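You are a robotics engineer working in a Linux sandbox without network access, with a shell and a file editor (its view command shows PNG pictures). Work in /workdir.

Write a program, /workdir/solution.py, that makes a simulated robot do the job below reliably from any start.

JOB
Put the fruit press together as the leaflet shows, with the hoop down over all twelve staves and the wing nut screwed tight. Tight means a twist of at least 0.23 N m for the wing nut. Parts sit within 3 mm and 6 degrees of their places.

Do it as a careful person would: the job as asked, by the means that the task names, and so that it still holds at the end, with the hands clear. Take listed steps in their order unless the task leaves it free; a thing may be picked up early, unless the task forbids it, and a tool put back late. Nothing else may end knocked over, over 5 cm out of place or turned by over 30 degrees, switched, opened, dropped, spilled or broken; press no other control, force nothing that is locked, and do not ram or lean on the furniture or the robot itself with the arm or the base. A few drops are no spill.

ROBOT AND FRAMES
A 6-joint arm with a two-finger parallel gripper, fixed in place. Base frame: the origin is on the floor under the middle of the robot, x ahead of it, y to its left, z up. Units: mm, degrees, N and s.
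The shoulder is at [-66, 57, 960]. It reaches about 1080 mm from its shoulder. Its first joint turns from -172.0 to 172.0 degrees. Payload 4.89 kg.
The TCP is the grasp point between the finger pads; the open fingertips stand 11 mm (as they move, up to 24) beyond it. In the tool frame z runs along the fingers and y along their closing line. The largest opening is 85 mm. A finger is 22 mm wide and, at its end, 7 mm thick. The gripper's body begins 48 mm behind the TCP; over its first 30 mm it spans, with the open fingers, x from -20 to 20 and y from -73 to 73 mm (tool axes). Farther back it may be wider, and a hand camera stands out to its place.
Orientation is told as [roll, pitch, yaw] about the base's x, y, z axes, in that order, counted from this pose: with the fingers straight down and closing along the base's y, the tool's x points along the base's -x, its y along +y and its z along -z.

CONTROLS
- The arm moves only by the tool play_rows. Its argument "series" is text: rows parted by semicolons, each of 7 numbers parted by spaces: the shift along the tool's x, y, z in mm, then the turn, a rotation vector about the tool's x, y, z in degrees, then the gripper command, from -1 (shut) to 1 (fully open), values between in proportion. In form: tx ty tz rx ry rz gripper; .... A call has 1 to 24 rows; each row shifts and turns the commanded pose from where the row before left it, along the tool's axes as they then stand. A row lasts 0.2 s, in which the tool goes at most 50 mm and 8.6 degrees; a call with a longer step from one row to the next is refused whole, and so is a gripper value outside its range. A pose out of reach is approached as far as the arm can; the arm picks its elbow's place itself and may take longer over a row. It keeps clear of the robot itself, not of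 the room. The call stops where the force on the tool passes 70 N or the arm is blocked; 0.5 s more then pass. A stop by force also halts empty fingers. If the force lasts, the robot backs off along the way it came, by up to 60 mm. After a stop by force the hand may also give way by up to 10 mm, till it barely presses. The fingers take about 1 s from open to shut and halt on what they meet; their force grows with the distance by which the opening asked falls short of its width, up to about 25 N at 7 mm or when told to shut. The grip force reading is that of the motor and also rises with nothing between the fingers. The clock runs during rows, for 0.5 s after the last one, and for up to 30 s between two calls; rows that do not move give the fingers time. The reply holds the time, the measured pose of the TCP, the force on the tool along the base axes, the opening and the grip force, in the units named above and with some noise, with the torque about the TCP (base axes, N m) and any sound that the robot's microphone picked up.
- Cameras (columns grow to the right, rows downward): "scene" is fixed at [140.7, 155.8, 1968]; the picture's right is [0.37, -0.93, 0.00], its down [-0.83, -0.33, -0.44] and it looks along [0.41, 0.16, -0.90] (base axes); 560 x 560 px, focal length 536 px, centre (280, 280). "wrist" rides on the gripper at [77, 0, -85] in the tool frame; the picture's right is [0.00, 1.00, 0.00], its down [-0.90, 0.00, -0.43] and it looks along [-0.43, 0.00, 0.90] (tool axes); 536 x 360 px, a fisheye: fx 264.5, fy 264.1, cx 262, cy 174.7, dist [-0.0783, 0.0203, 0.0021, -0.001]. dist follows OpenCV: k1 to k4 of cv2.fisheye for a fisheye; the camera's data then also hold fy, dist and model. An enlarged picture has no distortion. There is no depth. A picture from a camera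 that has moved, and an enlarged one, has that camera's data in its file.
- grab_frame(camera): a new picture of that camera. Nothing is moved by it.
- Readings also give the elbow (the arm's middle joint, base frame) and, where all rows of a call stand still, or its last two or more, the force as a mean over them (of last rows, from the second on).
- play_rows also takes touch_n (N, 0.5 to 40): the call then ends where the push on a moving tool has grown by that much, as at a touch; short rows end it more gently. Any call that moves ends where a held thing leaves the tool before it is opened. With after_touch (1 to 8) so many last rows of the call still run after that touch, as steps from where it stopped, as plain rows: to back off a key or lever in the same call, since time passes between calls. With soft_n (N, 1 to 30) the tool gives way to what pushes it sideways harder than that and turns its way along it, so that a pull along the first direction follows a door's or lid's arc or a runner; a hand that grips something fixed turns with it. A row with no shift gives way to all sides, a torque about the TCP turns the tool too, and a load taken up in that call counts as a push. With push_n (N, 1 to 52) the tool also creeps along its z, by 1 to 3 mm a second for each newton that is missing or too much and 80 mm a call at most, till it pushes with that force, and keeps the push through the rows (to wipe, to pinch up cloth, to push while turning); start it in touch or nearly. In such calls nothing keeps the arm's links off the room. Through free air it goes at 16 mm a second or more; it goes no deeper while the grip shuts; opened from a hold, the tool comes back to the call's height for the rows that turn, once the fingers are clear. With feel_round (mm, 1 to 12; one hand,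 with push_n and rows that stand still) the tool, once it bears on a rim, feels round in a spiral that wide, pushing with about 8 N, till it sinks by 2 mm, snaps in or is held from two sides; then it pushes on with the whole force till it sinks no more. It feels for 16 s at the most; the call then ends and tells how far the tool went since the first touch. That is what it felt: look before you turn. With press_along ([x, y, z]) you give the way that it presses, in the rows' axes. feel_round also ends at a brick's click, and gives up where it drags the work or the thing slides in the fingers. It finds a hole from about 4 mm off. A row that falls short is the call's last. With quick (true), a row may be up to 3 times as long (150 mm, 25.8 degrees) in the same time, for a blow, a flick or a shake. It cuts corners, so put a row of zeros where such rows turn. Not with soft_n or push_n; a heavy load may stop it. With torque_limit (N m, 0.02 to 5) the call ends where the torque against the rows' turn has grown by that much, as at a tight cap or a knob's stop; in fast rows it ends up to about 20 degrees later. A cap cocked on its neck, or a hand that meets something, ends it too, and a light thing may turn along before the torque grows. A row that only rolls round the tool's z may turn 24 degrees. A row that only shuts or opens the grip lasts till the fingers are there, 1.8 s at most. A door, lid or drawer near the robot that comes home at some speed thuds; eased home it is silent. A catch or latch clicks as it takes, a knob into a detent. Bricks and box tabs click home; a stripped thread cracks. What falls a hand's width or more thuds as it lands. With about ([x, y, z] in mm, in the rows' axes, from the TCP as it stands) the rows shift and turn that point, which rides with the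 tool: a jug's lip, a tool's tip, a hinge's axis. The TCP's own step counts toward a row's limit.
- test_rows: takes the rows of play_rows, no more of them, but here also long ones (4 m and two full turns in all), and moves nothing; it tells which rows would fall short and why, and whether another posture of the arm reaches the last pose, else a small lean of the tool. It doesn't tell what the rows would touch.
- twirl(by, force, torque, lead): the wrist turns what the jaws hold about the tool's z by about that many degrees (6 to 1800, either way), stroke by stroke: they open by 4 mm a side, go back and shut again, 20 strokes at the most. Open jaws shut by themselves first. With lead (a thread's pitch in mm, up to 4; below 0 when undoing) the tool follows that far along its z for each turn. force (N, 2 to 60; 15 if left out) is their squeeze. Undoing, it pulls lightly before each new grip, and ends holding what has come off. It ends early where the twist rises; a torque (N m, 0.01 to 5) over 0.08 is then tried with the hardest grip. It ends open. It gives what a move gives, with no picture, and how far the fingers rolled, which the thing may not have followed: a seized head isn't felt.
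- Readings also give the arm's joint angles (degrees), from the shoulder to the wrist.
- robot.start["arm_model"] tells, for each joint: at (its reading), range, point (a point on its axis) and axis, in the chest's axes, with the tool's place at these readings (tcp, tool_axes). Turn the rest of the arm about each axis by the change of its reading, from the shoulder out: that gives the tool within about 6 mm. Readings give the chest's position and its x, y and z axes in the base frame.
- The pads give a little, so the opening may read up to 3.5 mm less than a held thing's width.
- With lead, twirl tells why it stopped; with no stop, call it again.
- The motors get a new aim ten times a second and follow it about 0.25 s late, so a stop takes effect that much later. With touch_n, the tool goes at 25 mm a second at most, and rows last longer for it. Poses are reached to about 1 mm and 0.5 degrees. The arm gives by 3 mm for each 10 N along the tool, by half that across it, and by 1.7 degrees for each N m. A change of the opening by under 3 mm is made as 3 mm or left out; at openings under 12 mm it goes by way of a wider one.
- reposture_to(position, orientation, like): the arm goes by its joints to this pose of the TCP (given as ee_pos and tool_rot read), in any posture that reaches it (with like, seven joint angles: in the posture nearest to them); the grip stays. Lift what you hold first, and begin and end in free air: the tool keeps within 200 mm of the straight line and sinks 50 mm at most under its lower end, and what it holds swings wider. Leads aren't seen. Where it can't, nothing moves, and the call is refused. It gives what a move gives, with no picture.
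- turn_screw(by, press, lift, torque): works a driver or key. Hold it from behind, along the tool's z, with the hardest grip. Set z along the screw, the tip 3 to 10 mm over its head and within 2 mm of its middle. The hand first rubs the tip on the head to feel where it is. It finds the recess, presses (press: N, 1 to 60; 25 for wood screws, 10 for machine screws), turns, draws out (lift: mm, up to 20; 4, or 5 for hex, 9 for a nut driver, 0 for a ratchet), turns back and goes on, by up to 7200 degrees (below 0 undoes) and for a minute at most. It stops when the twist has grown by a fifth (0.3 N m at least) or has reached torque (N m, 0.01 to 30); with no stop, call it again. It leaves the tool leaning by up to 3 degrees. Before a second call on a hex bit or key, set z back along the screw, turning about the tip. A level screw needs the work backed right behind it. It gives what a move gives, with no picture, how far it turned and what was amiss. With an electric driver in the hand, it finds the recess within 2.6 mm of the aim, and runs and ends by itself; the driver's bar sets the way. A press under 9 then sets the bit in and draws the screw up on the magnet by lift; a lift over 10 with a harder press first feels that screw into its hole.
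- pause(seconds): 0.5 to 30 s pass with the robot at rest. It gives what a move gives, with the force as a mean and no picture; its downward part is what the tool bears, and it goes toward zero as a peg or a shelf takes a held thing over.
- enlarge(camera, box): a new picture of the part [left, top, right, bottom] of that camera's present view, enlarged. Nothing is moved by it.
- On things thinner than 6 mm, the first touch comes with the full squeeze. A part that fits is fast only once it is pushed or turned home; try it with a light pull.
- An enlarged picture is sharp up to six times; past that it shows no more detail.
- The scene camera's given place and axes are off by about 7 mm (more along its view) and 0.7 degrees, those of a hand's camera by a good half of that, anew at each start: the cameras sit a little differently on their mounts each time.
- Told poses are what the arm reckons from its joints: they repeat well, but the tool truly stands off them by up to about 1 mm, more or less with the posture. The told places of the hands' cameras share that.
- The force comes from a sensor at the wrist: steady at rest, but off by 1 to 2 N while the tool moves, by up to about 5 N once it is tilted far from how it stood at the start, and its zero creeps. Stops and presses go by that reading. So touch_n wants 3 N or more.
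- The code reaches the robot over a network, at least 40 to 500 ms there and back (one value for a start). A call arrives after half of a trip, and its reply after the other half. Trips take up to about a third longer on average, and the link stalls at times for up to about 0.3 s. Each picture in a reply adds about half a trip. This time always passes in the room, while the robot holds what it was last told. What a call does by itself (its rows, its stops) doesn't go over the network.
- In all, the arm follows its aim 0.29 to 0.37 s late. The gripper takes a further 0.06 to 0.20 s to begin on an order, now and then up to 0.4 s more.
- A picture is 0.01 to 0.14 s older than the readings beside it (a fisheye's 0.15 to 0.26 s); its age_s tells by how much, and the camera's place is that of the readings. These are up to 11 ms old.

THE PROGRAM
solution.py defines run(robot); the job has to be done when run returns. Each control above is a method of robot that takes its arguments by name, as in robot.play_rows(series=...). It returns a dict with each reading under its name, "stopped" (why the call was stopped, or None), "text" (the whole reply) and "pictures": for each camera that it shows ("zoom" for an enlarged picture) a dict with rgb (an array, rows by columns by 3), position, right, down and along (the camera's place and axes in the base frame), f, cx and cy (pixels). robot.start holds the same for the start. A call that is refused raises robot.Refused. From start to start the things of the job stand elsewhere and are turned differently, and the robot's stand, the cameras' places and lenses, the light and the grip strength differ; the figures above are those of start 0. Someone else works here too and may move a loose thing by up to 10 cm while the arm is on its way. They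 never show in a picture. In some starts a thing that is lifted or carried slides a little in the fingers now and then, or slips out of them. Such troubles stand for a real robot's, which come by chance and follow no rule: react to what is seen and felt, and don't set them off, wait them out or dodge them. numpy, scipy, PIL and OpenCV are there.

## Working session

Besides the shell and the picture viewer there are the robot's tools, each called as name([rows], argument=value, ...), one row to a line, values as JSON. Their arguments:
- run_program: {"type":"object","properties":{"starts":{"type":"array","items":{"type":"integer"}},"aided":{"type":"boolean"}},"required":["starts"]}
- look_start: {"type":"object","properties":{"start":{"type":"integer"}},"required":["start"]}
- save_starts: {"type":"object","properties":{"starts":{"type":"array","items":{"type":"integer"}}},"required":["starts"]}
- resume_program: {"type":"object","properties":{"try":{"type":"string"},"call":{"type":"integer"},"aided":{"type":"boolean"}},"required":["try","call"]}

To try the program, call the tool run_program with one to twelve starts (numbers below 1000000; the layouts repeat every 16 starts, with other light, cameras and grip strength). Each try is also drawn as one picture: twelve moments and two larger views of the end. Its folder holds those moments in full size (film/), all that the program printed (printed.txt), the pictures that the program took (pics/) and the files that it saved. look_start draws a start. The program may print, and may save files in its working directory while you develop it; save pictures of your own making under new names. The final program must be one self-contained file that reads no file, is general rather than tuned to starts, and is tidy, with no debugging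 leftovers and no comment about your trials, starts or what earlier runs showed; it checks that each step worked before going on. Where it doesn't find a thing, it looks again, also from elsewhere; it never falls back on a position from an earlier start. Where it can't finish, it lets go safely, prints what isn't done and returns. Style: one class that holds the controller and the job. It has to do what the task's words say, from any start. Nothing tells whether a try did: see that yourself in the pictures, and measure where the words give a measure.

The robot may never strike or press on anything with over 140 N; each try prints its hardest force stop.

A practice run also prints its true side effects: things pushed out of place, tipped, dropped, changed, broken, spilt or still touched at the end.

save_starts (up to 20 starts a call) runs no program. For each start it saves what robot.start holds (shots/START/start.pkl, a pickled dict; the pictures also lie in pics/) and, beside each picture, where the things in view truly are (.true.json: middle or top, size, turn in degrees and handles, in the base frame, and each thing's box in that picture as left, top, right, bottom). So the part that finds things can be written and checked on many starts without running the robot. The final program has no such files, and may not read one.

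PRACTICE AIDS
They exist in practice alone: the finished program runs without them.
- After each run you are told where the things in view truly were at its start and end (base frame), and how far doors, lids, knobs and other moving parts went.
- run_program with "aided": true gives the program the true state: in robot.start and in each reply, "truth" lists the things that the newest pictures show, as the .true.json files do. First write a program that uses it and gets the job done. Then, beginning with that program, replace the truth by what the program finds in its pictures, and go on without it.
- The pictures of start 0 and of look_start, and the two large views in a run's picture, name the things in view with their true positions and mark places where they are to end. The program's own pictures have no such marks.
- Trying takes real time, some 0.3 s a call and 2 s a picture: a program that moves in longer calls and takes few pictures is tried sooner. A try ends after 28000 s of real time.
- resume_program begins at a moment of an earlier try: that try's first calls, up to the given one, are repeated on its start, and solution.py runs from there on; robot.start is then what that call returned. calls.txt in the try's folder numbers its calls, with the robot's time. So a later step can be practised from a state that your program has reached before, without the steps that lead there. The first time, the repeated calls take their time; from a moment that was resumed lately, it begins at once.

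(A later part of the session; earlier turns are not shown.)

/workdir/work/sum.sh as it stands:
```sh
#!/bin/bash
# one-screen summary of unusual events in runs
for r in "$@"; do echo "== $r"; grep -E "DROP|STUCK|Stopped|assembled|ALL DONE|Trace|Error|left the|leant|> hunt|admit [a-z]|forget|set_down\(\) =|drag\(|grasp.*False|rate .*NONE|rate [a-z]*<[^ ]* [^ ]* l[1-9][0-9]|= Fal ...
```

```bash
cd /workdir; cat work/sum2.sh; for s in 433 434 435; do echo "== $s"; cut -c1-170 runs/039_start$s/trace.txt | tail -n +8 | head -60; done
```

```text
#!/bin/bash
for r in "$@"; do N=900 W=400 /workdir/work/sum.sh $r | grep -vE "^forget|^admit +\||TEXT|= False near" | sed -E 's/ \| of .*//; s/ t[0-9]+ real[0-9]+//; s/ room.*//; s/\.[0-9]([,> ]|$)/\1/g' | awk '/> hunt/{h++; next} {if(h) printf "(%d hunts) ", h; h=0; print}' | cut -c1-${W:-130} | head -${N:-22}; done
== 433
#18 find_pan() = None
    admit stave<574.4,612.0,908.3 y90.0 l0.0>s0.64 stave<574.4,555.1,908.1 y89.4 l0.0>s0.60 stave<514.3,555.3,908.4 y89.6 l0.0>s0.59 stave<574.3,498.4,907.7 y89.7 l0.0>s0
#39 find_rack([view6,view7,view8,view9,view10,view11,..]) = <603.8,555.4,908.6 y0.2 l0.0>
  admit block<625.7,66.7,908.3 y-0.0 l0.0>s0.71 hoop<671.4,-71.3,908.5 y-0.0 l0.0>s0.71 block<626.1,397.7,908.3 y-0.0 l0.0>s0.69 block<713.5,66.8,908.4 y-0.0 l0.0>s0.67 r
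  #42 review(nut<766.1,513.2,902.8 y1.6 l15.1>s0.47) = view13
  #42 rate nut<766.1,513.2,902.8 y1.6 l15.1>s0.47 n3 cost 59 w28 o44 <764.2,514.0,934.7 y1.6 l10.2> room -0.9 0.4s
  remeasure nut <766.1,513.2,902.8 y1.6 l15.1> -> <767.7,514.3,901.0 y0.7 l13.2> = True near 0.77 view14
  #49 grasp(nut<767.7,514.3,901.0 y0.7 l13.2>s0.47,ns) = True w28.1
#49 pick(wing nut,[ns,ns,ns,ns,ns,ns,..]) = None
      TEXT ['heard: thud', 'stopped in row 6: the held thing left the tool; the commanded pose is now the measured one']
      #51 play_rows stopped=stopped in row 6: the held thing left the tool; the commanded pose is now the measured one {'heard': 'thud'}
STUCK slipped
  #51 t98 real191 > hunt([580.  437.4 898.6])
      admit  | of ['nut', 'up', 0.55] [0.19, 0.17, 0.13, 0.12, 0.12]
      admit nut<742.3,463.2,921.8 y51.1 l89.1>s0.56 | of ['nut', 'stray', 0.36] [0.56, 0.14, 0.13, 0.1, 0.09]
      admit  | of ['nut', 'up', 0.32] [0.19, 0.17, 0.13, 0.12, 0.12]
  #64 hunt([580.  437.4 898.6]) = None
    #64 rate nut<742.3,463.2,921.8 y51.1 l89.1>s0.56 n7 cost 1738 w66 o82 <719.2,437.8,929.4 y48.0 l45.9> room -28.2 0.2s
      #64 rate stave<694.0,497.8,907.8 y89.8 l0.0>s1.00 n1 cost 22 w10 o28 <694.0,492.5,1014.7 y89.8 l25.0> room 12.9 0.0s
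      remeasure stave <694.0,497.8,907.8 y89.8 l0.0> -> <694.3,497.2,908.7 y90.0 l0.0> = True near 0.71 view19
      #71 grasp(stave<694.3,497.2,908.7 y90.0 l0.0>s1.00,ns) = True w9.9
      #71 t160 real279 > set_down()
        #75 t169 play{'touch_n': 4} n14 ok=False <499.7,423.2,1018.4 y29.9 l25.0> err[ 1.  -0.5 17.7][-0.1  0.1  0.1] F[-0.6  0.2  0.6] M[0.00 -0.09 -0.04] w9.9
      #77 set_down() = None
    #77 make_room(nut<742.3,463.2,921.8 y51.1 l89.1>s0.56) = True
      forget nut<742.3,463.2,921.8 y51.1 l89.1>s0.56
    #77 t172 real297 > hunt([731.6 451.3 921.6])
        admit  | of ['nut', 'up', 0.55] [0.16, 0.14, 0.13, 0.13, 0.11]
        admit nut<742.1,463.1,921.9 y48.9 l89.8>s0.53 | of ['nut', 'stray', 0.36] [0.53, 0.21, 0.2, 0.19, 0.13]
        admit  | of ['nut', 'up', 0.32] [0.16, 0.14, 0.13, 0.13, 0.11]
    #90 hunt([731.6 451.3 921.6]) = None
  #90 stand_up(nut<742.3,463.2,921.8 y51.1 l89.1>s0.56) = None
    #90 rate nut<742.1,463.1,921.9 y48.9 l89.8>s0.53 n4 cost 1794 w66 o82 <719.0,437.2,928.8 y-131.7 l55.2> room -28.1 0.2s
    #90 travel = None
      forget nut<742.1,463.1,921.9 y48.9 l89.8>s0.53
    #90 t188 real345 > hunt([731.4 451.1 921.8])
        admit  | of ['nut', 'up', 0.55] [0.17, 0.14, 0.13, 0.13, 0.12]
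        admit  | of ['nut', 'stray', 0.36] [0.35, 0.18, 0.15, 0.14, 0.13]
        admit  | of ['nut', 'up', 0.32] [0.17, 0.14, 0.13, 0.13, 0.12]
    #103 hunt([731.4 451.1 921.8]) = None
  #103 stand_up(nut<742.1,463.1,921.9 y48.9 l89.8>s0.53) = None
  #103 t235 real418 > hunt([580.  437.4 898.6])
      admit  | of ['nut', 'up', 0.55] [0.13, 0.12, 0.11, 0.1, 0.1]
      admit nut<742.2,463.2,921.3 y49.3 l89.8>s0.52 | of ['nut', 'stray', 0.36] [0.52, 0.12, 0.11, 0.09, 0.06]
      admit  | of ['nut', 'up', 0.32] [0.13, 0.12, 0.11, 0.1, 0.1]
  #116 hunt([580.  437.4 898.6]) = None
    #116 rate nut<742.2,463.2,921.3 y49.3 l89.8>s0.52 n4 cost 1817 w66 o82 <719.1,437.2,928.2 y-131.4 l55.2> room -29.1 0.2s
        #116 rate nut<742.2,463.2,921.3 y49.3 l89.8>s0.52 n4 cost 1257 w66 o82 <725.5,444.5,926.7 y48.6 l0.8> room -7.4 0.3s
        #116 travel = None
          forget nut<742.2,463.2,921.3 y49.3 l89.8>s0.52
        #116 t283 real493 > hunt([731.6 451.2 921.2])
            admit  | of ['nut', 'up', 0.55] [0.17, 0.16, 0.15, 0.13, 0.12]
            admit nut<741.9,463.2,922.3 y51.1 l89.3>s0.52 | of ['nut', 'stray', 0.36] [0.52, 0.19, 0.16, 0.15, 0.12]
            admit  | of ['nut', 'up', 0.32] [0.17, 0.16, 0.15, 0.13, 0.12]
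        #128 hunt([731.6 451.2 921.2]) = None
      #128 move_aside(nut<742.2,463.2,921.3 y49.3 l89.8>s0.52) = True
    #128 make_room(nut<742.2,463.2,921.3 y49.3 l89.8>s0.52) = True
      forget nut<742.2,463.2,921.3 y49.3 l89.8>s0.52
  #128 stand_up(nut<742.2,463.2,921.3 y49.3 l89.8>s0.52) = None
    #128 rate nut<741.9,463.2,922.3 y51.1 l89.3>s0.52 n4 cost 1844 w66 o82 <719.2,437.6,930.0 y48.3 l45.7> room -30.6 0.2s
== 434
#18 find_pan() = None
    admit stave<535.0,711.6,908.4 y89.0 l0.0>s0.58 stave<415.1,597.8,908.5 y88.9 l0.0>s0.56 stave<535.0,654.8,908.4 y89.3 l0.0>s0.55 stave<475.0,711.4,908.6 y88.7 l0.0>s0
#39 find_rack([view6,view7,view8,view9,view10,view11,..]) = <505.0,655.0,908.6 y0.4 l0.0>
  admit hoop<573.2,28.8,908.2 y-0.0 l0.0>s0.61 block<360.6,680.7,908.6 y-0.0 l0.0>s0.60 block<539.2,198.9,908.7 y-0.0 l0.0>s0.58 block<694.3,64.0,898.7 y-0.0 l0.0>s0.56 r
  #42 review(nut<618.3,782.3,898.6 y165.2 l0.0>s0.50) = view13
  #42 rate nut<618.3,782.3,898.6 y165.2 l0.0>s0.50 n1 cost 1072 w28 o44 <608.5,780.0,928.8 y13.2 l25.0> room -4.5 0.1s
  #44 t86 play{} n14 ok=False <604.8,776.1,996.4 y13.4 l25.0> err[-3.7 -3.9 19. ][-1.7 -0.1  1. ] F[-0.4 -0.2 33.7] M[-1.61 0.33 -0.01] w45.9
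  #44 travel = None
    forget nut<618.3,782.3,898.6 y165.2 l0.0>s0.50
  #44 t86 real213 > hunt([618.3 782.3 914.6])
    #46 t89 play{} n11 ok=False <515.8,725.9,1152.0 y27.4 l17.7> err[  4.1  -1.1 -20.1][ 1.8  0.6 -0.6] F[-0.7 -0.2  0.7] M[0.03 -0.08 -0.02] w44.0
    #46 travel = None
      admit  | of ['nut', 'up', 0.55] [0.55, 0.55, 0.54, 0.11, 0.11]
      admit  | of ['nut', 'stray', 0.36] [0.21, 0.16, 0.16, 0.14, 0.13]
      admit nut<618.4,782.3,898.5 y165.5 l0.0>s0.55 | of ['nut', 'up', 0.32] [0.55, 0.55, 0.54, 0.11, 0.11]
  #57 hunt([618.3 782.3 914.6]) = None
  #60 review(nut<618.3,782.4,898.6 y165.2 l0.0>s0.55) = view18
  #60 rate nut<618.3,782.4,898.6 y165.2 l0.0>s0.55 n1 cost 1171 w28 o44 <608.5,780.1,928.8 y13.2 l25.0> room -4.5 0.1s
  #62 t137 play{} n14 ok=False <605.7,775.7,995.9 y13.4 l24.9> err[-2.8 -4.4 18.5][-2.  -0.2  1.1] F[-0.3 -0.6 33.8] M[-1.58 0.28 0.04] w45.9
  #62 travel = None
    forget nut<618.3,782.4,898.6 y165.2 l0.0>s0.55
  #62 t137 real291 > hunt([618.3 782.4 914.6])
    #64 t140 play{} n10 ok=False <489.4,731.3,1142.3 y20.5 l22.3> err[  3.9  -1.6 -19.6][ 1.9  0.2 -0.7] F[-0.6 -0.9  1.5] M[0.11 0.00 -0.01] w44.0
    #64 travel = None
      admit nut<618.8,782.4,898.4 y165.7 l0.0>s0.58 | of ['nut', 'up', 0.55] [0.58, 0.1, 0.09, 0.09, 0.09]
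  #75 hunt([618.3 782.4 914.6]) = None
  #78 review(nut<618.4,782.5,898.6 y165.3 l0.0>s0.58) = view23
  #78 rate nut<618.4,782.5,898.6 y165.3 l0.0>s0.58 n1 cost 1271 w28 o44 <608.6,780.2,928.8 y13.3 l25.0> room -4.4 0.1s
  #80 t176 play{} n14 ok=False <606.1,775.9,996.3 y13.5 l25.2> err[-2.5 -4.3 18.9][-1.7  0.1  1. ] F[-1.1 -0.2 32.1] M[-1.57 0.15 0.01] w45.9
  #80 travel = None
    forget nut<618.4,782.5,898.6 y165.3 l0.0>s0.58
  #80 t176 real351 > hunt([618.4 782.5 914.6])
    #82 t180 play{} n11 ok=False <484.8,748.4,1143.1 y13.3 l22.0> err[  4.3  -1.2 -18.8][ 1.7 -0.1 -0.9] F[-0.7  0.   0.9] M[0.03 -0.07 -0.02] w44.5
    #82 travel = None
      admit  | of ['nut', 'up', 0.55] [0.49, 0.49, 0.48, 0.11, 0.11]
      admit  | of ['nut', 'stray', 0.36] [0.23, 0.22, 0.2, 0.18, 0.06]
      admit nut<618.4,782.0,898.7 y165.7 l0.0>s0.49 | of ['nut', 'up', 0.32] [0.49, 0.49, 0.48, 0.11, 0.11]
  #93 hunt([618.4 782.5 914.6]) = None
  #96 review(nut<618.5,782.2,898.5 y165.2 l0.0>s0.49) = view28
  #96 rate nut<618.5,782.2,898.5 y165.2 l0.0>s0.49 n1 cost 1371 w28 o44 <608.7,779.9,928.8 y13.2 l25.0> room -4.5 0.1s
  #98 t226 play{} n14 ok=False <606.6,776.6,996.5 y13.2 l25.1> err[-2.1 -3.3 19.1][-1.5  0.   0.8] F[ 0.  -0.7 34. ] M[-1.49 0.35 0.05] w45.6
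  #98 travel = None
    forget nut<618.5,782.2,898.5 y165.2 l0.0>s0.49
  #98 t226 real431 > hunt([618.5 782.2 914.5])
    #100 t230 play{} n12 ok=False <460.9,762.1,1143.1 y6.4 l27.1> err[  3.7  -1.9 -18.8][ 1.6  0.  -0.9] F[-0.2 -0.3  1.8] M[0.06 0.06 0.00] w44.0
    #100 travel = None
      admit  | of ['nut', 'up', 0.55] [0.54, 0.54, 0.54, 0.1, 0.1]
      admit  | of ['nut', 'stray', 0.36] [0.22, 0.16, 0.14, 0.12, 0.12]
      admit nut<618.5,782.1,898.8 y165.7 l0.0>s0.54 | of ['nut', 'up', 0.32] [0.54, 0.54, 0.54, 0.1, 0.1]
  #111 hunt([618.5 782.2 914.5]) = None
  #114 review(nut<618.5,782.2,898.5 y165.5 l0.0>s0.54) = view33
  #114 rate nut<618.5,782.2,898.5 y165.5 l0.0>s0.54 n1 cost 1471 w28 o44 <608.7,779.9,928.8 y13.5 l25.0> room -4.3 0.1s
  #116 t277 play{} n14 ok=False <605.0,776.1,996.1 y13.7 l24.9> err[-3.7 -3.8 18.7][-1.6 -0.2  1. ] F[-0.5 -1.3 33.4] M[-1.48 0.26 0.06] w46.8
  #116 travel = None
    forget nut<618.5,782.2,898.5 y165.5 l0.0>s0.54
  #116 t277 real513 > hunt([618.5 782.2 914.5])
    #118 t280 play{} n11 ok=False <518.2,721.4,1151.8 y29.1 l17.6> err[  4.3  -1.8 -20.3][ 1.7  0.5 -0.9] F[-0.1 -0.9  1.6] M[0.09 0.03 0.03] w44.8
    #118 travel = None
      admit nut<618.6,782.3,898.3 y165.2 l0.0>s0.56 | of ['nut', 'up', 0.55] [0.56, 0.1, 0.08, 0.07, 0.06]
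  #129 hunt([618.5 782.2 914.5]) = None
== 435
#18 find_pan() = None
    admit stave<485.8,711.8,908.3 y89.8 l0.0>s0.66 stave<365.9,597.8,908.5 y89.5 l0.0>s0.65 stave<366.1,654.5,908.9 y89.5 l0.0>s0.64 stave<486.0,655.0,908.6 y89.7 l0.0>s0
#39 find_rack([view6,view7,view8,view9,view10,view11,..]) = <455.7,654.3,908.9 y0.1 l0.0>
  admit hoop<523.8,29.0,908.6 y-0.0 l0.0>s0.73 block<546.8,156.0,908.6 y-0.0 l0.0>s0.71 block<477.9,167.0,908.6 y-0.0 l0.0>s0.71 washer<310.1,691.1,908.2 y-0.0 l0.0>s0.70
    #42 track_pan(view13) = True  pan<467.0,350.0,898.7 y-180.0 l0.0> s[0.82]
  #42 review(nut<559.8,504.7,909.0 y98.1 l0.0>s0.66) = view13
  #42 rate nut<559.8,504.7,909.0 y98.1 l0.0>s0.66 n24 cost 23 w28 o44 <559.8,504.7,936.9 y126.1 l0.0> room 12.2 0.2s
  remeasure nut <559.8,504.7,909.0 y98.1 l0.0> -> <559.7,504.4,909.1 y98.5 l0.0> = True near 0.80 view14
  #49 grasp(nut<559.7,504.4,909.1 y98.5 l0.0>s0.66,ns) = True w27.6
#49 pick(wing nut,[ns,ns,ns,ns,ns,ns,..]) = None
#49 travel = None
#50 DROP wing nut <559.8,504.0,985.1 y126.6 l0.1> 0
#50 t112 real231 > hunt([559.8 504.  985.1])
  #63 track_pan(view17) = True  pan<467.1,349.9,898.6 y179.7 l0.0> s[0.82]
    admit nut<560.3,504.6,908.6 y105.5 l0.0>s0.59 | of ['nut', 'up', 0.55] [0.59, 0.19, 0.17, 0.12, 0.11]
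#63 hunt([559.8 504.  985.1]) = None
    #66 track_pan(view19) = True  pan<467.0,350.1,898.6 y-179.9 l0.0> s[0.82]
  #66 review(nut<560.2,504.3,909.0 y105.5 l0.0>s0.59) = view19
  #66 rate nut<560.2,504.3,909.0 y105.5 l0.0>s0.59 n24 cost 32 w28 o44 <560.2,504.3,936.9 y77.5 l0.0> room 8.2 0.2s
  remeasure nut <560.2,504.3,909.0 y105.5 l0.0> -> <559.8,504.3,909.0 y105.2 l0.0> = True near 0.77 view20
  #73 grasp(nut<559.8,504.3,909.0 y105.2 l0.0>s0.59,ns) = True w27.6
#73 pick(wing nut,[ns,ns,ns,ns,ns,ns,..]) = None
#73 t175 real313 > set_down()
  #77 t185 play{'touch_n': 4} n14 ok=False <356.2,526.3,936.6 y31.7 l0.3> err[ 0.1 -0.3 14.5][ 0.1 -0.1 -0.1] F[0.4 0.1 1.2] M[0.00 0.07 -0.01] w27.6
#79 set_down() = None
ALL DONE wing nut
    #83 track_pan(view21) = True  pan<466.9,350.3,899.0 y179.9 l0.0> s[0.87]
  #83 review(nut<358.8,529.9,904.4 y59.3 l7.0>s1.00) = view21
  #83 rate nut<358.8,529.9,904.4 y59.3 l7.0>s1.00 n16 cost 56 w28 o44 <357.1,526.9,932.1 y59.3 l7.0> room 0.0 0.3s
  remeasure nut <358.8,529.9,904.4 y59.3 l7.0> -> <357.0,526.7,908.9 y59.1 l0.0> = True near 0.80 view22
  #90 grasp(nut<357.0,526.7,908.9 y59.1 l0.0>s1.00,ns) = True w28.0
#90 pick(wing nut,[ns,ns,ns,ns,ns,ns,..]) = None
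#94 DROP wing nut <485.8,153.9,992.6 y93.7 l58.1> 9
#94 t220 real378 > hunt([485.8 153.9 992.6])
  #106 trued [ 1.4 -0.3  0.7] [ 0.1 -0.1 -0.1] -> [-0.3  0.3  0. ]
  #108 track_pan(view25) = True  pan<466.9,349.9,898.9 y180.0 l0.0> s[0.64]
    admit  | of ['nut', 'up', 0.55] [0.15, 0.14, 0.14, 0.13, 0.12]
    admit nut<500.6,189.0,921.0 y50.9 l85.9>s0.47 | of ['nut', 'stray', 0.36] [0.47, 0.21, 0.13, 0.12, 0.11]
    admit  | of ['nut', 'up', 0.32] [0.15, 0.14, 0.14, 0.13, 0.12]
#108 hunt([485.8 153.9 992.6]) = None
    #108 rate nut<500.6,189.0,921.0 y50.9 l85.9>s0.47 n9 cost 1339 w66 o82 <525.8,208.5,931.9 y-142.7 l28.0> room -10.5 0.2s
      #108 rate block<547.6,155.1,908.9 y-0.0 l0.0>s0.71 n41 cost 36 w54 o70 <543.6,157.4,933.8 y-30.0 l35.0> room 8.1 0.3s
      remeasure block <547.6,155.1,908.9 y-0.0 l0.0> -> <548.1,154.6,909.1 y-0.0 l0.0> = True near 0.86 view27
      #116 grasp(block<548.1,154.6,909.1 y-0.0 l0.0>s0.71,ns) = True w53.6
      #116 t292 real481 > set_down()
        #119 trued [-0.7  0.7 -1.1] [-0.2 -0.1  0.2] -> [-0.2 -0.1 -0. ]
        #122 t307 play{'touch_n': 4} n14 ok=False <354.2,523.3,934.2 y60.2 l35.3> err[ 0.   0.1 14.8][-0.   0.   0.1] F[-0.5  1.3  2.1] M[-0.28 0.04 -0.06] w53.6
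      #124 set_down() = None
    #124 make_room(nut<500.6,189.0,921.0 y50.9 l85.9>s0.47) = True
      forget nut<500.6,189.0,921.0 y50.9 l85.9>s0.47
    #124 t311 real509 > hunt([513.3 198.6 922.1])
      #127 trued [ 0.4  1.2 -1.3] [ 0.   0.  -0.2] -> [ 0.   0.  -0.3]
      #139 track_pan(view30) = True  pan<466.9,349.8,899.1 y-180.0 l0.0> s[0.70]
        admit  | of ['nut', 'up', 0.55] [0.15, 0.07, 0.07, 0.06, 0.06]
        admit nut<500.2,188.4,921.7 y40.7 l88.7>s0.54 | of ['nut', 'stray', 0.36] [0.54, 0.24, 0.2, 0.15, 0.09]
        admit  | of ['nut', 'up', 0.32] [0.15, 0.07, 0.07, 0.06, 0.06]
    #139 hunt([513.3 198.6 922.1]) = None
  #139 stand_up(nut<500.6,189.0,921.0 y50.9 l85.9>s0.47) = None
    #139 rate nut<500.2,188.4,921.7 y40.7 l88.7>s0.54 n5 cost 1595 w66 o82 <526.6,207.2,931.1 y-143.5 l30.8> room -19.5 0.1s
    #139 travel = None
```

```bash
cd /workdir && N=90 W=150 work/sum2.sh runs/039_start432; echo; grep -nE "DROP|ALL DONE|STUCK|rate nut|grasp\(|travel = None|admit nut" runs/039_start435/trace.txt | sed -E 's/ \| of .*//' | cut -c1-150 | sed -n 14,90p
```

```text
== runs/039_start432

51:      #116 grasp(block<548.1,154.6,909.1 y-0.0 l0.0>s0.71,ns) = True w53.6
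62:        admit nut<500.2,188.4,921.7 y40.7 l88.7>s0.54
66:    #139 rate nut<500.2,188.4,921.7 y40.7 l88.7>s0.54 n5 cost 1595 w66 o82 <526.6,207.2,931.1 y-143.5 l30.8> room -19.5 0.1s
67:    #139 travel = None
72:        admit nut<500.1,188.6,921.4 y36.1 l89.9>s0.48
76:    #152 rate nut<500.1,188.6,921.4 y36.1 l89.9>s0.48 n5 cost 1639 w66 o82 <526.5,207.7,930.0 y-143.4 l32.2> room -21.4 0.1s
91:        admit nut<500.9,188.8,920.5 y49.2 l86.0>s0.52
95:    #183 rate nut<500.9,188.8,920.5 y49.2 l86.0>s0.52 n5 cost 1496 w66 o82 <526.9,207.5,931.4 y-143.3 l28.1> room -15.2 0.1s
96:    #183 travel = None
101:        admit nut<500.2,188.4,921.4 y38.8 l89.3>s0.54
105:    #196 rate nut<500.2,188.4,921.4 y38.8 l89.3>s0.54 n5 cost 1618 w66 o82 <526.6,207.3,930.4 y-143.5 l31.4> room -20.5 0.1s
106:        #196 rate nut<500.2,188.4,921.4 y38.8 l89.3>s0.54 n20 cost 106 w66 o82 <507.9,193.6,929.7 y-143.5 l45.8> room 4.1 0.4s
112:        #203 grasp(nut<500.3,188.1,921.2 y39.0 l89.0>s0.54,ns) = False w82.5
117:            admit nut<500.6,188.4,921.8 y40.9 l88.5>s0.56
124:    #216 rate nut<500.6,188.4,921.8 y40.9 l88.5>s0.56 n5 cost 1643 w66 o82 <526.9,207.2,931.3 y-143.7 l30.6> room -19.4 0.1s
125:        #216 rate nut<500.6,188.4,921.8 y40.9 l88.5>s0.56 n20 cost 206 w66 o82 <508.2,193.5,930.2 y-143.7 l46.5> room 3.9 0.4s
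128:        #224 grasp(nut<500.6,188.2,921.6 y41.8 l88.0>s0.56,ns) = True w67.2
136:    #231 rate nut<537.8,150.1,923.0 y-107.9 l87.9>s1.00 n8 cost 1131 w66 o82 <524.4,119.0,932.3 y-114.2 l43.0> room -2.1 0.3s
139:      #239 grasp(hoop<524.0,28.9,908.5 y-0.0 l0.0>s0.73,ns) = True w5.6
147:        admit nut<538.8,151.0,922.8 y-116.2 l89.7>s0.45
151:    #258 rate nut<538.8,151.0,922.8 y-116.2 l89.7>s0.45 n8 cost 44 w66 o82 <524.4,121.7,931.3 y64.8 l32.5> room 5.6 0.2s
152:        #258 rate nut<538.8,151.0,922.8 y-116.2 l89.7>s0.45 n20 cost 5 w66 o82 <529.8,133.0,930.4 y64.8 l15.2> room 21.3 0.4s
157:        #267 grasp(nut<538.4,151.3,922.5 y-115.7 l89.7>s0.45,ns) = False w82.5
161:            admit nut<541.8,149.3,921.9 y-107.8 l89.3>s0.49
168:    #281 rate nut<541.8,149.3,921.9 y-107.8 l89.3>s0.49 n8 cost 139 w66 o82 <530.3,118.9,931.0 y69.4 l31.3> room 7.1 0.4s
169:        #281 rate nut<541.8,149.3,921.9 y-107.8 l89.3>s0.49 n12 cost 133 w66 o82 <536.6,135.6,930.8 y69.4 l30.7> room 9.2 0.9s
171:        #288 grasp(nut<541.6,149.3,921.9 y-109.7 l89.6>s0.49,ns) = True w67.6
175:STUCK slipped
179:  #301 grasp(ram<344.7,-24.8,909.1 y-0.0 l0.0>s0.69,ns) = True w42.0
181:#305 DROP ram <358.2,94.6,1036.9 y154.4 l30.5> 35
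187:    admit nut<467.0,181.9,935.7 y123.6 l46.3>s0.57
192:  #326 grasp(ram<425.0,62.7,921.3 y0.9 l14.3>s0.69,ns) = True w40.0
198:ALL DONE ram
199:    #333 rate nut<467.0,181.9,935.7 y123.6 l46.3>s0.57 NONE
202:      #340 grasp(block<446.3,109.6,908.9 y-0.0 l0.0>s0.74,ns) = True w54.0
213:        admit nut<467.3,181.9,933.5 y123.2 l49.8>s0.58
217:    #362 rate nut<467.3,181.9,933.5 y123.2 l49.8>s0.58 NONE
218:    #362 travel = None
223:        admit nut<467.4,181.8,933.7 y123.1 l49.9>s0.57
227:    #375 rate nut<467.4,181.8,933.7 y123.1 l49.9>s0.57 NONE
228:        #375 rate nut<467.4,181.8,933.7 y123.1 l49.9>s0.57 n18 cost 2 w66 o82 <457.8,173.9,933.8 y39.4 l9.0> room 20.6 0.4s
230:        #383 grasp(nut<467.1,182.1,934.2 y123.7 l49.9>s0.57,ns) = False w82.5
235:            admit nut<467.1,182.1,934.1 y122.6 l49.7>s0.54
242:    #396 rate nut<467.1,182.1,934.1 y122.6 l49.7>s0.54 NONE
243:        #396 rate nut<467.1,182.1,934.1 y122.6 l49.7>s0.54 n18 cost 64 w66 o82 <452.5,173.6,931.1 y29.5 l11.1> room 13.8 0.4s
245:        #404 grasp(nut<466.8,182.2,934.1 y122.6 l50.3>s0.54,ns) = False w82.7
250:            admit nut<466.6,182.8,933.3 y122.2 l50.2>s0.57
257:    #417 rate nut<466.6,182.8,933.3 y122.2 l50.2>s0.57 NONE
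258:        #417 rate nut<466.6,182.8,933.3 y122.2 l50.2>s0.57 n15 cost 170 w66 o82 <451.8,174.7,930.5 y28.2 l10.3> room 11.7 0.4s
260:        #425 grasp(nut<466.2,183.3,933.7 y123.6 l50.7>s0.57,ns) = False w82.5
386:STUCK no nut was foundgrep: runs/runs/039_start432/trace.txt: No such file or directory
```

```bash
cd /workdir && sed -n '106,113p;125,137p;151,158p;168,176p;227,231p;243,246p' runs/039_start435/trace.txt | cut -c1-190; echo; grep -nE "DROP|ALL DONE|STUCK|rate (nut|ram|block)|grasp\(|travel = None" runs/039_start432/trace.txt | cut -c1-140 | head -50
```

```text
        #196 rate nut<500.2,188.4,921.4 y38.8 l89.3>s0.54 n20 cost 106 w66 o82 <507.9,193.6,929.7 y-143.5 l45.8> room 4.1 0.4s
        remeasure nut <500.2,188.4,921.4 y38.8 l89.3> -> <500.3,188.1,921.2 y39.0 l89.0> = True near 0.63 view49
      REACH ['the forearm leant on something, up to 70 N']
      #202 play_rows stopped=stopped in row 5: the arm was blocked (forearm on something outside); the commanded pose is now the measured one {'the forearm leant on something, up to 70 N': '
          #202 t563 play{'touch_n': 5} n6 ok=False <509.4,193.2,938.6 y-143.5 l46.2> err[ 1.5 -0.2  9.1][-0.1 -0.2  0.5] F[-0.9  1.3  0.5] M[-0.13 -0.05 -0.17] w82.5
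      REACH ['the forearm leant on something, up to 9 N']
        #203 grasp(nut<500.3,188.1,921.2 y39.0 l89.0>s0.54,ns) = False w82.5
          forget nut<500.3,188.1,921.2 y39.0 l89.0>s0.54
        #216 rate nut<500.6,188.4,921.8 y40.9 l88.5>s0.56 n20 cost 206 w66 o82 <508.2,193.5,930.2 y-143.7 l46.5> room 3.9 0.4s
        remeasure nut <500.6,188.4,921.8 y40.9 l88.5> -> <500.6,188.2,921.6 y41.8 l88.0> = True near 0.66 view54
      REACH ['the forearm leant on something, up to 5 N']
        #224 grasp(nut<500.6,188.2,921.6 y41.8 l88.0>s0.56,ns) = True w67.2
        #224 t641 real976 > set_down(<-12.9,-9.4,13.9 y41.8 l88.0>)
          #229 t657 play{'touch_n': 4} n14 ok=False <534.2,142.7,932.2 y66.0 l47.2> err[ 0.6 -0.7 14.7][-0.1 -0.1 -0.2] F[ 0.4 -1.9  0. ] M[0.14 -0.02 -0.18] w67.2
        #231 set_down(<-12.9,-9.4,13.9 y41.8 l88.0>) = None
      #231 move_aside(nut<500.6,188.2,921.6 y41.8 l88.0>s0.56) = True
    #231 make_room(nut<500.6,188.2,921.6 y41.8 l88.0>s0.56) = True
      forget nut<500.6,188.2,921.6 y41.8 l88.0>s0.56
  #231 stand_up(nut<500.6,188.2,921.6 y41.8 l88.0>s0.56) = None
    #231 rate nut<537.8,150.1,923.0 y-107.9 l87.9>s1.00 n8 cost 1131 w66 o82 <524.4,119.0,932.3 y-114.2 l43.0> room -2.1 0.3s
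      #231 rate hoop<523.9,29.2,908.8 y-0.0 l0.0>s0.73 n44 cost 4 w5 o20 <571.5,82.8,951.2 y-45.0 l10.0> room 18.7 0.6s
    #258 rate nut<538.8,151.0,922.8 y-116.2 l89.7>s0.45 n8 cost 44 w66 o82 <524.4,121.7,931.3 y64.8 l32.5> room 5.6 0.2s
        #258 rate nut<538.8,151.0,922.8 y-116.2 l89.7>s0.45 n20 cost 5 w66 o82 <529.8,133.0,930.4 y64.8 l15.2> room 21.3 0.4s
        remeasure nut <538.8,151.0,922.8 y-116.2 l89.7> -> <538.4,151.3,922.5 y-115.7 l89.7> = True near 0.70 view60
      TEXT ['stopped in row 2: the held thing left the tool; the commanded pose is now the measured one']
      #265 play_rows stopped=stopped in row 2: the held thing left the tool; the commanded pose is now the measured one {'hardest press of base, trunk or arm so far': '66 N', 'stops so far':
          #265 t762 play{'touch_n': 12} n6 ok=False <527.3,134.3,965.7 y65.1 l15.1> err[  4.9  -2.2 -83. ][ 0.1  0.1 -0.1] F[-0.6 -0.7  0. ] M[0.07 -0.09 -0.03] w46.3
        #267 grasp(nut<538.4,151.3,922.5 y-115.7 l89.7>s0.45,ns) = False w82.5
          forget nut<538.4,151.3,922.5 y-115.7 l89.7>s0.45
    #281 rate nut<541.8,149.3,921.9 y-107.8 l89.3>s0.49 n8 cost 139 w66 o82 <530.3,118.9,931.0 y69.4 l31.3> room 7.1 0.4s
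        #281 rate nut<541.8,149.3,921.9 y-107.8 l89.3>s0.49 n12 cost 133 w66 o82 <536.6,135.6,930.8 y69.4 l30.7> room 9.2 0.9s
        remeasure nut <541.8,149.3,921.9 y-107.8 l89.3> -> <541.6,149.3,921.9 y-109.7 l89.6> = True near 0.56 view65
        #288 grasp(nut<541.6,149.3,921.9 y-109.7 l89.6>s0.49,ns) = True w67.6
        #288 t841 real1251 > set_down(<5.8,14.9,14.0 y-109.7 l89.6>)
      TEXT ['heard: thud', 'stopped in row 12: the held thing left the tool; the commanded pose is now the measured one']
      #290 play_rows stopped=stopped in row 12: the held thing left the tool; the commanded pose is now the measured one {'heard': 'thud', 'hardest press of base, trunk or arm so far': '66 N
STUCK slipped
  #294 review(ram<344.6,-24.5,908.8 y-0.0 l0.0>s0.69) = view66
    #375 rate nut<467.4,181.8,933.7 y123.1 l49.9>s0.57 NONE
        #375 rate nut<467.4,181.8,933.7 y123.1 l49.9>s0.57 n18 cost 2 w66 o82 <457.8,173.9,933.8 y39.4 l9.0> room 20.6 0.4s
        remeasure nut <467.4,181.8,933.7 y123.1 l49.9> -> <467.1,182.1,934.2 y123.7 l49.9> = True near 0.73 view82
        #383 grasp(nut<467.1,182.1,934.2 y123.7 l49.9>s0.57,ns) = False w82.5
          forget nut<467.1,182.1,934.2 y123.7 l49.9>s0.57
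        #396 rate nut<467.1,182.1,934.1 y122.6 l49.7>s0.54 n18 cost 64 w66 o82 <452.5,173.6,931.1 y29.5 l11.1> room 13.8 0.4s
        remeasure nut <467.1,182.1,934.1 y122.6 l49.7> -> <466.8,182.2,934.1 y122.6 l50.3> = True near 0.68 view87
        #404 grasp(nut<466.8,182.2,934.1 y122.6 l50.3>s0.54,ns) = False w82.7
          forget nut<466.8,182.2,934.1 y122.6 l50.3>s0.54

14:  #42 rate nut<684.4,428.3,909.0 y0.4 l0.0>s0.55 n20 cost 26 w28 o44 <675.5,423.5,939.3 y28.4 l25.0> room 10.3 0.2s
16:  #49 grasp(nut<684.5,428.3,908.7 y0.2 l0.0>s0.55,ns) = True w26.8
18:#53 DROP wing nut <563.3,27.7,989.5 y-149.4 l38.2> 32
25:  #66 rate nut<595.5,27.9,909.1 y24.3 l1.0>s0.52 n20 cost 10 w28 o44 <586.8,24.1,939.6 y24.3 l24.0> room 15.9 0.2s
27:  #73 grasp(nut<595.6,28.1,908.9 y24.7 l0.3>s0.52,ns) = True w28.1
32:ALL DONE wing nut
35:  #83 rate nut<580.8,36.5,909.0 y-0.0 l0.0>s1.00 n16 cost 1 w28 o44 <577.5,36.6,938.2 y-0.0 l8.0> room 19.2 0.1s
37:  #90 grasp(nut<580.7,36.5,908.9 y0.3 l0.0>s1.00,ns) = True w28.1
39:#93 DROP wing nut <638.7,-31.4,983.9 y66.7 l53.9> 7
46:  #107 rate nut<627.7,-64.0,910.7 y-121.9 l12.1>s0.51 n24 cost 1100 w28 o44 <636.4,-55.7,938.8 y-149.4 l26.3> room -2.2 0.3s
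50:  #115 grasp(nut<628.2,-64.0,911.4 y-121.6 l11.6>s0.51,ns) = False w44.4
58:  #129 rate nut<627.7,-63.6,910.9 y58.4 l10.6>s0.52 n24 cost 1093 w28 o44 <630.4,-65.1,941.2 y86.0 l7.8> room -2.1 0.5s
61:  #135 grasp(nut<628.0,-64.1,910.7 y58.6 l10.9>s0.52,ns) = False w44.4
69:  #150 rate nut<627.5,-63.9,910.9 y-120.6 l9.6>s0.51 n24 cost 191 w28 o44 <638.8,-54.5,939.2 y-148.3 l34.0> room -0.5 0.2s
72:  #158 grasp(nut<627.7,-64.0,910.5 y-121.1 l9.8>s0.51,ns) = True w26.4
77:ALL DONE wing nut
79:  #169 rate ram<517.2,-92.7,909.2 y-0.0 l0.0>s0.63 n41 cost 3 w42 o62 <511.3,-91.1,999.1 y-15.0 l30.0> room 75.1 0.2s
81:  #176 grasp(ram<517.5,-92.5,909.0 y-0.0 l0.0>s0.63,ns) = True w40.0
83:#180 DROP ram <592.2,-30.1,1041.5 y134.0 l27.9> 40
90:  #194 rate ram<677.4,-75.2,909.2 y-0.0 l0.3>s0.61 n40 cost 3 w42 o62 <670.8,-75.0,999.0 y-0.0 l30.3> room 48.2 0.4s
92:  #201 grasp(ram<677.7,-75.3,909.1 y-0.0 l0.3>s0.61,ns) = True w42.0
97:ALL DONE ram
100:  #211 rate nut<581.5,35.3,909.0 y18.3 l0.0>s1.00 n20 cost 2 w28 o44 <575.6,33.3,938.9 y18.3 l15.0> room 20.5 0.1s
102:  #218 grasp(nut<581.4,35.3,908.7 y19.3 l0.0>s1.00,ns) = True w28.1
104:#222 DROP wing nut <629.3,8.4,987.8 y-112.7 l54.6> 23
115:  #234 rate nut<645.9,48.9,909.2 y80.8 l0.1>s0.50 n24 cost 15 w28 o44 <647.9,51.5,938.3 y-127.2 l7.9> room 15.7 0.2s
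117:  #242 grasp(nut<646.3,49.1,908.6 y81.2 l0.3>s0.50,ns) = True w27.6
122:ALL DONE wing nut
123:  #249 rate block<627.7,127.9,904.7 y-0.1 l11.3>s0.51 n42 cost 19 w54 o70 <627.7,128.2,930.1 y90.0 l23.7> room 14.1 0.8s
125:  #257 grasp(block<628.3,127.8,904.6 y-0.1 l11.4>s0.51,ns) = True w52.4
127:#261 DROP block 1 <632.9,19.5,1000.9 y-76.5 l64.1> 2
133:  #273 rate block<593.5,10.1,922.8 y2.8 l31.0>s0.58 n18 cost 25 w54 o70 <586.6,0.7,945.4 y-48.6 l32.3> room 11.7 0.2s
135:  #281 grasp(block<594.0,10.4,923.1 y2.8 l31.1>s0.58,ns) = True w52.4
141:ALL DONE block 1
144:  #292 rate nut<603.3,36.1,909.0 y177.0 l0.0>s1.00 n18 cost 2 w28 o44 <597.1,36.4,938.9 y-3.0 l15.0> room 18.4 0.4s
146:  #299 grasp(nut<603.3,36.3,908.8 y176.5 l0.0>s1.00,ns) = True w28.1
149:#303 DROP wing nut <594.1,25.0,986.1 y-4.0 l40.7> 30
155:  #319 rate nut<562.3,27.3,909.0 y-4.0 l0.0>s0.55 n17 cost 21 w28 o44 <562.3,27.3,936.9 y24.0 l0.0> room 11.6 0.3s
157:  #326 grasp(nut<562.2,27.4,909.1 y-4.1 l0.0>s0.55,ns) = True w27.6
162:ALL DONE wing nut
164:  #336 rate ram<504.4,-113.8,909.1 y0.0 l0.0>s1.00 n41 cost 3 w42 o62 <498.5,-112.2,999.0 y-15.0 l30.0> room 57.4 0.2s
166:  #343 grasp(ram<504.5,-113.8,908.9 y0.0 l0.0>s1.00,ns) = True w41.2
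168:#347 DROP ram <577.0,-133.4,1025.6 y-118.8 l42.2> 37
173:  #362 rate ram<542.4,-139.4,909.0 y-0.0 l0.0>s0.62 n41 cost 3 w42 o62 <536.4,-137.8,998.9 y-15.0 l30.0> room 63.0 0.2s
175:  #369 grasp(ram<542.7,-139.2,909.0 y-0.0 l0.0>s0.62,ns) = True w42.0
180:ALL DONE ram
183:  #379 rate nut<605.6,67.5,909.0 y-29.6 l0.0>s1.00 n19 cost 0 w28 o44 <605.6,67.5,936.9 y-1.6 l0.0> room 26.1 0.2s
186:  #387 grasp(nut<605.6,67.4,909.0 y-29.7 l0.0>s1.00,ns) = True w27.6
188:#390 DROP wing nut <576.7,81.2,983.1 y-0.9 l56.4> 6
195:  #405 rate nut<620.0,61.9,909.0 y164.8 l0.0>s0.56 n18 cost 1 w28 o44 <620.0,61.9,936.9 y-15.2 l0.0> room 20.4 0.2s
```

```bash
cd /workdir && sed -n 18,135p src/a_vision.py; cat work/sv2.py
```

```text
from scipy.spatial.transform import Rotation

# ---------------------------------------------------------------------------------- shapes

PAN_FLOOR, SOCKET_TOP, SPINDLE_TOP = 42.0, 62.0, 216.5
SOCKET_RADIUS = 62.0
BOARD = 10.0
STAVE = (-12.6, 12.6, -4.6, 4.6, 0.4, 104.6)
STAVE_MIDDLE, NUT_MIDDLE = np.array([0, 0, 52.5]), np.array([0, 0, 16])
RACK_SLOTS = np.array(list(product((-90, -30, 30, 90), (-57, 0, 57), [0])))
RAILS = [x + side for x in (-90, -30, 30, 90) for side in (-8, 8)]


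def shape(height, radius, solids, circles=(), sides=(), lines=()):
    """A part's model. Solids are rings (r0, r1, z0, z1) or boxes (x0, x1, y0, y1, z0, z1); its
    outline is made of circles (r, z), cylinder sides (r, z0, z1) and groups of straight lines."""
    return SimpleNamespace(height=height, radius=radius, solids=solids, circles=circles,
                           sides=sides, lines=lines)


def at_each_socket(*lines):
    """Lines given for one socket, repeated for all twelve."""
    return [Rotation.from_euler("z", angle, degrees=True).apply(line)
            for angle in range(0, 360, 30) for line in lines]


def mirrored(*ends):
    """A line and its mirror images in the part's two upright planes of symmetry."""
    return list({tuple(sorted((i * x, j * y, z) for x, y, z in ends)) for i in (-1, 1) for j in (-1, 1)})


def rectangle(x0, x1, y0, y1):
    corners = [(x0, y0, 0), (x1, y0, 0), (x1, y1, 0), (x0, y1, 0)]
    return [[side] for side in zip(corners, corners[1:] + corners[:1])]


SHAPES = {
    "rack": shape(
        0, 220, [(-148.6, 148.6, -158.6, 98.6, -50, -0.2)] + [(x - 2.6, x + 2.6, -74, 74, 0, 18) for x in RAILS],
        lines=rectangle(-149, 149, -159, 99)
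        + [[[(x + side, -70, 18.3), (x + side, 70, 18.3)] for x in RAILS for side in (-2.8, 2.8)]]),
    "board": shape(0, 200, [(-148.6, 148.6, -128.6, 128.6, -50, -0.2)], lines=rectangle(-149, 149, -129, 129)),
    "pan": shape(
        SPINDLE_TOP, 102,
        [(0, 101, 28, PAN_FLOOR), (98.2, 101.4, 28, 55), (54.8, 55.8, 28, 61), (69.5, 71, 28, 61.4),
         (0, 5.5, 28, 216.1)],
        circles=[(101.8, 55.8), (97.7, 55.8), (4, SPINDLE_TOP)], sides=[(5.7, 150, 208)],
        lines=[at_each_socket([(r, -12, z), (r, 12, z)])
               for r, z in ((53.5, 62), (56.6, 60.4), (67.4, 60.4), (71.4, 62))]
        + [at_each_socket(*[[(58, y, 60.4), (66, y, 60.4)] for y in (-13.4, 13.4)])]),
    "spout": shape(
        48, 128, [(100, 128, -5, 5, 37, 47)],
        lines=[[[(104, y, 42), (126, y, 42)]] for y in (-6, 6)] + [[[(128, -5, 45), (128, 5, 45)]]]),
    "strainer": shape(
        19, 51, [(7, 51, 0, 3), (7, 12, 0, 19)],
        circles=[(51, 3), (12, 19), (7.7, 19)], sides=[(12, 5, 17)]),
    "ram": shape(
        90, 50, [(7, 50, 0, 18.3), (7, 21, 0, 90)],
        circles=[(50, 18.3), (21, 90), (8.7, 90), (6.6, 88), (49.4, -0.1), (7, -0.1)], sides=[(21, 25, 85)]),
    "stave": shape(
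        105, 14, [STAVE],
        lines=[mirrored((-12.7, 4.7, z), (12.7, 4.7, z)) + mirrored((12.7, -4.7, z), (12.7, 4.7, z))
               for z in (104.7, 0.3)] + [mirrored((12.8, 4.9, 22), (12.8, 4.9, 102))]),
    "held stave": shape(
        105, 14, [STAVE],
        lines=[mirrored((x, -3.6, z), (x, 3.6, z)) for x, z in ((11.8, 105), (13, 103.8), (12.8, 0.8))]
        + [mirrored((12.8, 4.9, z0), (12.8, 4.9, z1)) for z0, z1 in ((2, 14), (20, 80))]),
    "hoop": shape(
        28, 74, [(69.5, 74, 0, 27.4), (60, 74, 13, 15)],
        circles=[(74, 28), (71.7, 28), (69.2, 25.5), (59.7, 15)]),
    "block": shape(
        18, 27, [(7.5, 27, 0, 18)],
        circles=[(27, 18), (8.7, 18), (6.7, 16)], sides=[(27, 3, 15)]),
    "washer": shape(
        10, 20, [(7.3, 20, 0, 10)],
        circles=[(20, 10), (8, 10), (6.8, 8.6)], sides=[(20, 2, 8)]),
    "nut": shape(
        32, 34, [(7, 14, 0, 22.5), *[(*x, -3.9, 3.9, *z) for x0, x1, z in (
            (14, 20, (8.5, 22.5)), (20, 25, (10.5, 27)), (25, 33.2, (13, 30.6))) for x in ((x0, x1), (-x1, -x0))]],
        circles=[(13.9, 22.5), (7.9, 22.5), (6.4, 21), (14.1, 0.3)], sides=[(14.1, 2, 20)],
        lines=[mirrored((15, 4.2, 23.5), (24.5, 4.2, 31)), mirrored((15, 4.2, 6.2), (32, 4.2, 12.2)),
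               mirrored((33.4, 4.2, 14), (33.4, 4.2, 30)),
               mirrored((26, 4.2, 31), (33, 4.2, 31)) + mirrored((33.6, -3, 31), (33.6, 3, 31))]),
}
YAWS = {"pan": np.arange(0, 30, 5.0), "stave": np.arange(0, 180, 15.0), "nut": np.arange(0, 180, 12.0)}


# -------------------------------------------------------------------------------- geometry

def turn(vector):
    return cv2.Rodrigues(np.radians(np.array(vector, float)))[0]


def turn_vector(rotation):
    return Rotation.from_matrix(rotation).as_rotvec(degrees=True)


def unit(vectors):
    return vectors / (np.linalg.norm(vectors, axis=-1, keepdims=True) + 1e-9)


def frame(position=(0, 0, 0), rotation=np.eye(3)):
    pose = np.eye(4)
    pose[:3, :3], pose[:3, 3] = rotation, position
    return pose


def upright(position, yaw=0.0):
    return frame(position, turn([0, 0, yaw]))


def shifted(pose, by):
    return frame(by) @ pose


def nudged(pose, step):
    """The pose after a shift and a turn along its own axes."""
    return pose @ frame(step[:3], turn(step[3:]))
"""sv2.py COLS SIZE run:call|run:vN ... : pictures (first one at or after a call) with what the program believed next"""
from ov import *
ims=[]; cache={}
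for a in sys.argv[3:]:
    run,c=a.split(':'); L=cache.setdefault(run,None) or load(run); cache[run]=L
    raw=c.endswith('r'); c=c.rstrip('r')
    i=int(c[1:]) if c[0]=='v' else next(k for k,l in enumerate(L) if l['call']>=int(c))
    l=L[i]; v=view(l); n=L[min(i+1,len(L)-1)]
    items=[] if raw else [(k,p) for k,p in n['loose'] if lean_of(p)>2]
    if l['held'] and n['held'] and not raw: items+=[(n['held'][0],l['tool']@n['held'][1])]
    im=cv2.resize(overlay(v,items,1.5),(int(sys.argv[2]),)*2,interpolation=cv2.INTER_AREA); cv2.putText(im,f"{run[-3:]} v{i} #{l['call']}",(5,18),0,.6,(0,0,255),2); ims.append(im)
mont(ims,'/workdir/work/v.png',int(sys.argv[1]))
```

```bash
cd /workdir && cat work/ov.py | head -60; ls runs/039_start435 | head -20; grep -n "" runs/039_start435/calls.txt | sed -n 200,206p | cut -c1-400; grep -E "forearm|leant" runs/*/trace.txt | cut -c1-120 | sort | uniq -c | sort -rn | head -20
```

```text
import sys,pickle,time,glob; sys.path.insert(0,'/workdir/work')
from mont import mont
exec(open('/workdir/src/a_vision.py').read()+open('/workdir/src/b_robot.py').read())
np.set_printoptions(suppress=True,precision=1,linewidth=200)
def sp(v):
    return f"<{v[0,3]:.1f},{v[1,3]:.1f},{v[2,3]:.1f} y{yaw_of(v):.1f} l{lean_of(v):.1f}>"
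def overlay(v,items,scale=2,others=()):
    im=cv2.resize(v.rgb,None,fx=scale,fy=scale,interpolation=cv2.INTER_CUBIC).copy()
    for kind,pose in items:
        pts,d,g=outline(v,kind,pose,others)
        if not len(pts): continue
        px=project(v,carry(pose,pts))
        for (x,y),gg in zip(px,g):
            cv2.circle(im,(int(round((x+.5)*scale-.5)),int(round((y+.5)*scale-.5))),1,[(0,255,0),(0,255,255),(255,0,255),(0,0,255)][gg%4],-1)
    return im
def load(run):
    d=sorted(glob.glob(f'/workdir/runs/{run}') or glob.glob(f'/workdir/runs/{run}*'))[-1]
    return pickle.load(open(d+'/log.pkl','rb'))
def view(l,mount=None):
    t=l['told']
    return make_view(dict(rgb=cv2.imdecode(l['png'],1),position=t[:3,3],right=t[:3,0],down=t[:3,1],along=t[:3,2],f=l['f'],cx=l['centre'][0],cy=l['centre'][1]),l['mount'] if mount is None else np.array(mount,float),[(l['tool'],hand_solids(round(l['width'])))])
calls.txt
film
film.png
log.pkl
pics
printed.txt
solution.py
trace.txt
200:200 555.2 s enlarge
201:201 557.0 s play_rows
202:202 562.6 s play_rows
203:203 566.0 s play_rows
204:204 566.3 s test_rows
205:205 571.2 s play_rows
206:206 572.7 s play_rows
      1 runs/039_start435/trace.txt:      REACH ['the forearm leant on something, up to 9 N']
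      1 runs/039_start435/trace.txt:      REACH ['the forearm leant on something, up to 70 N']
      1 runs/039_start435/trace.txt:      REACH ['the forearm leant on something, up to 5 N']
      1 runs/039_start435/trace.txt:      #202 play_rows stopped=stopped in row 5: the arm was blocked (forearm on something out
```

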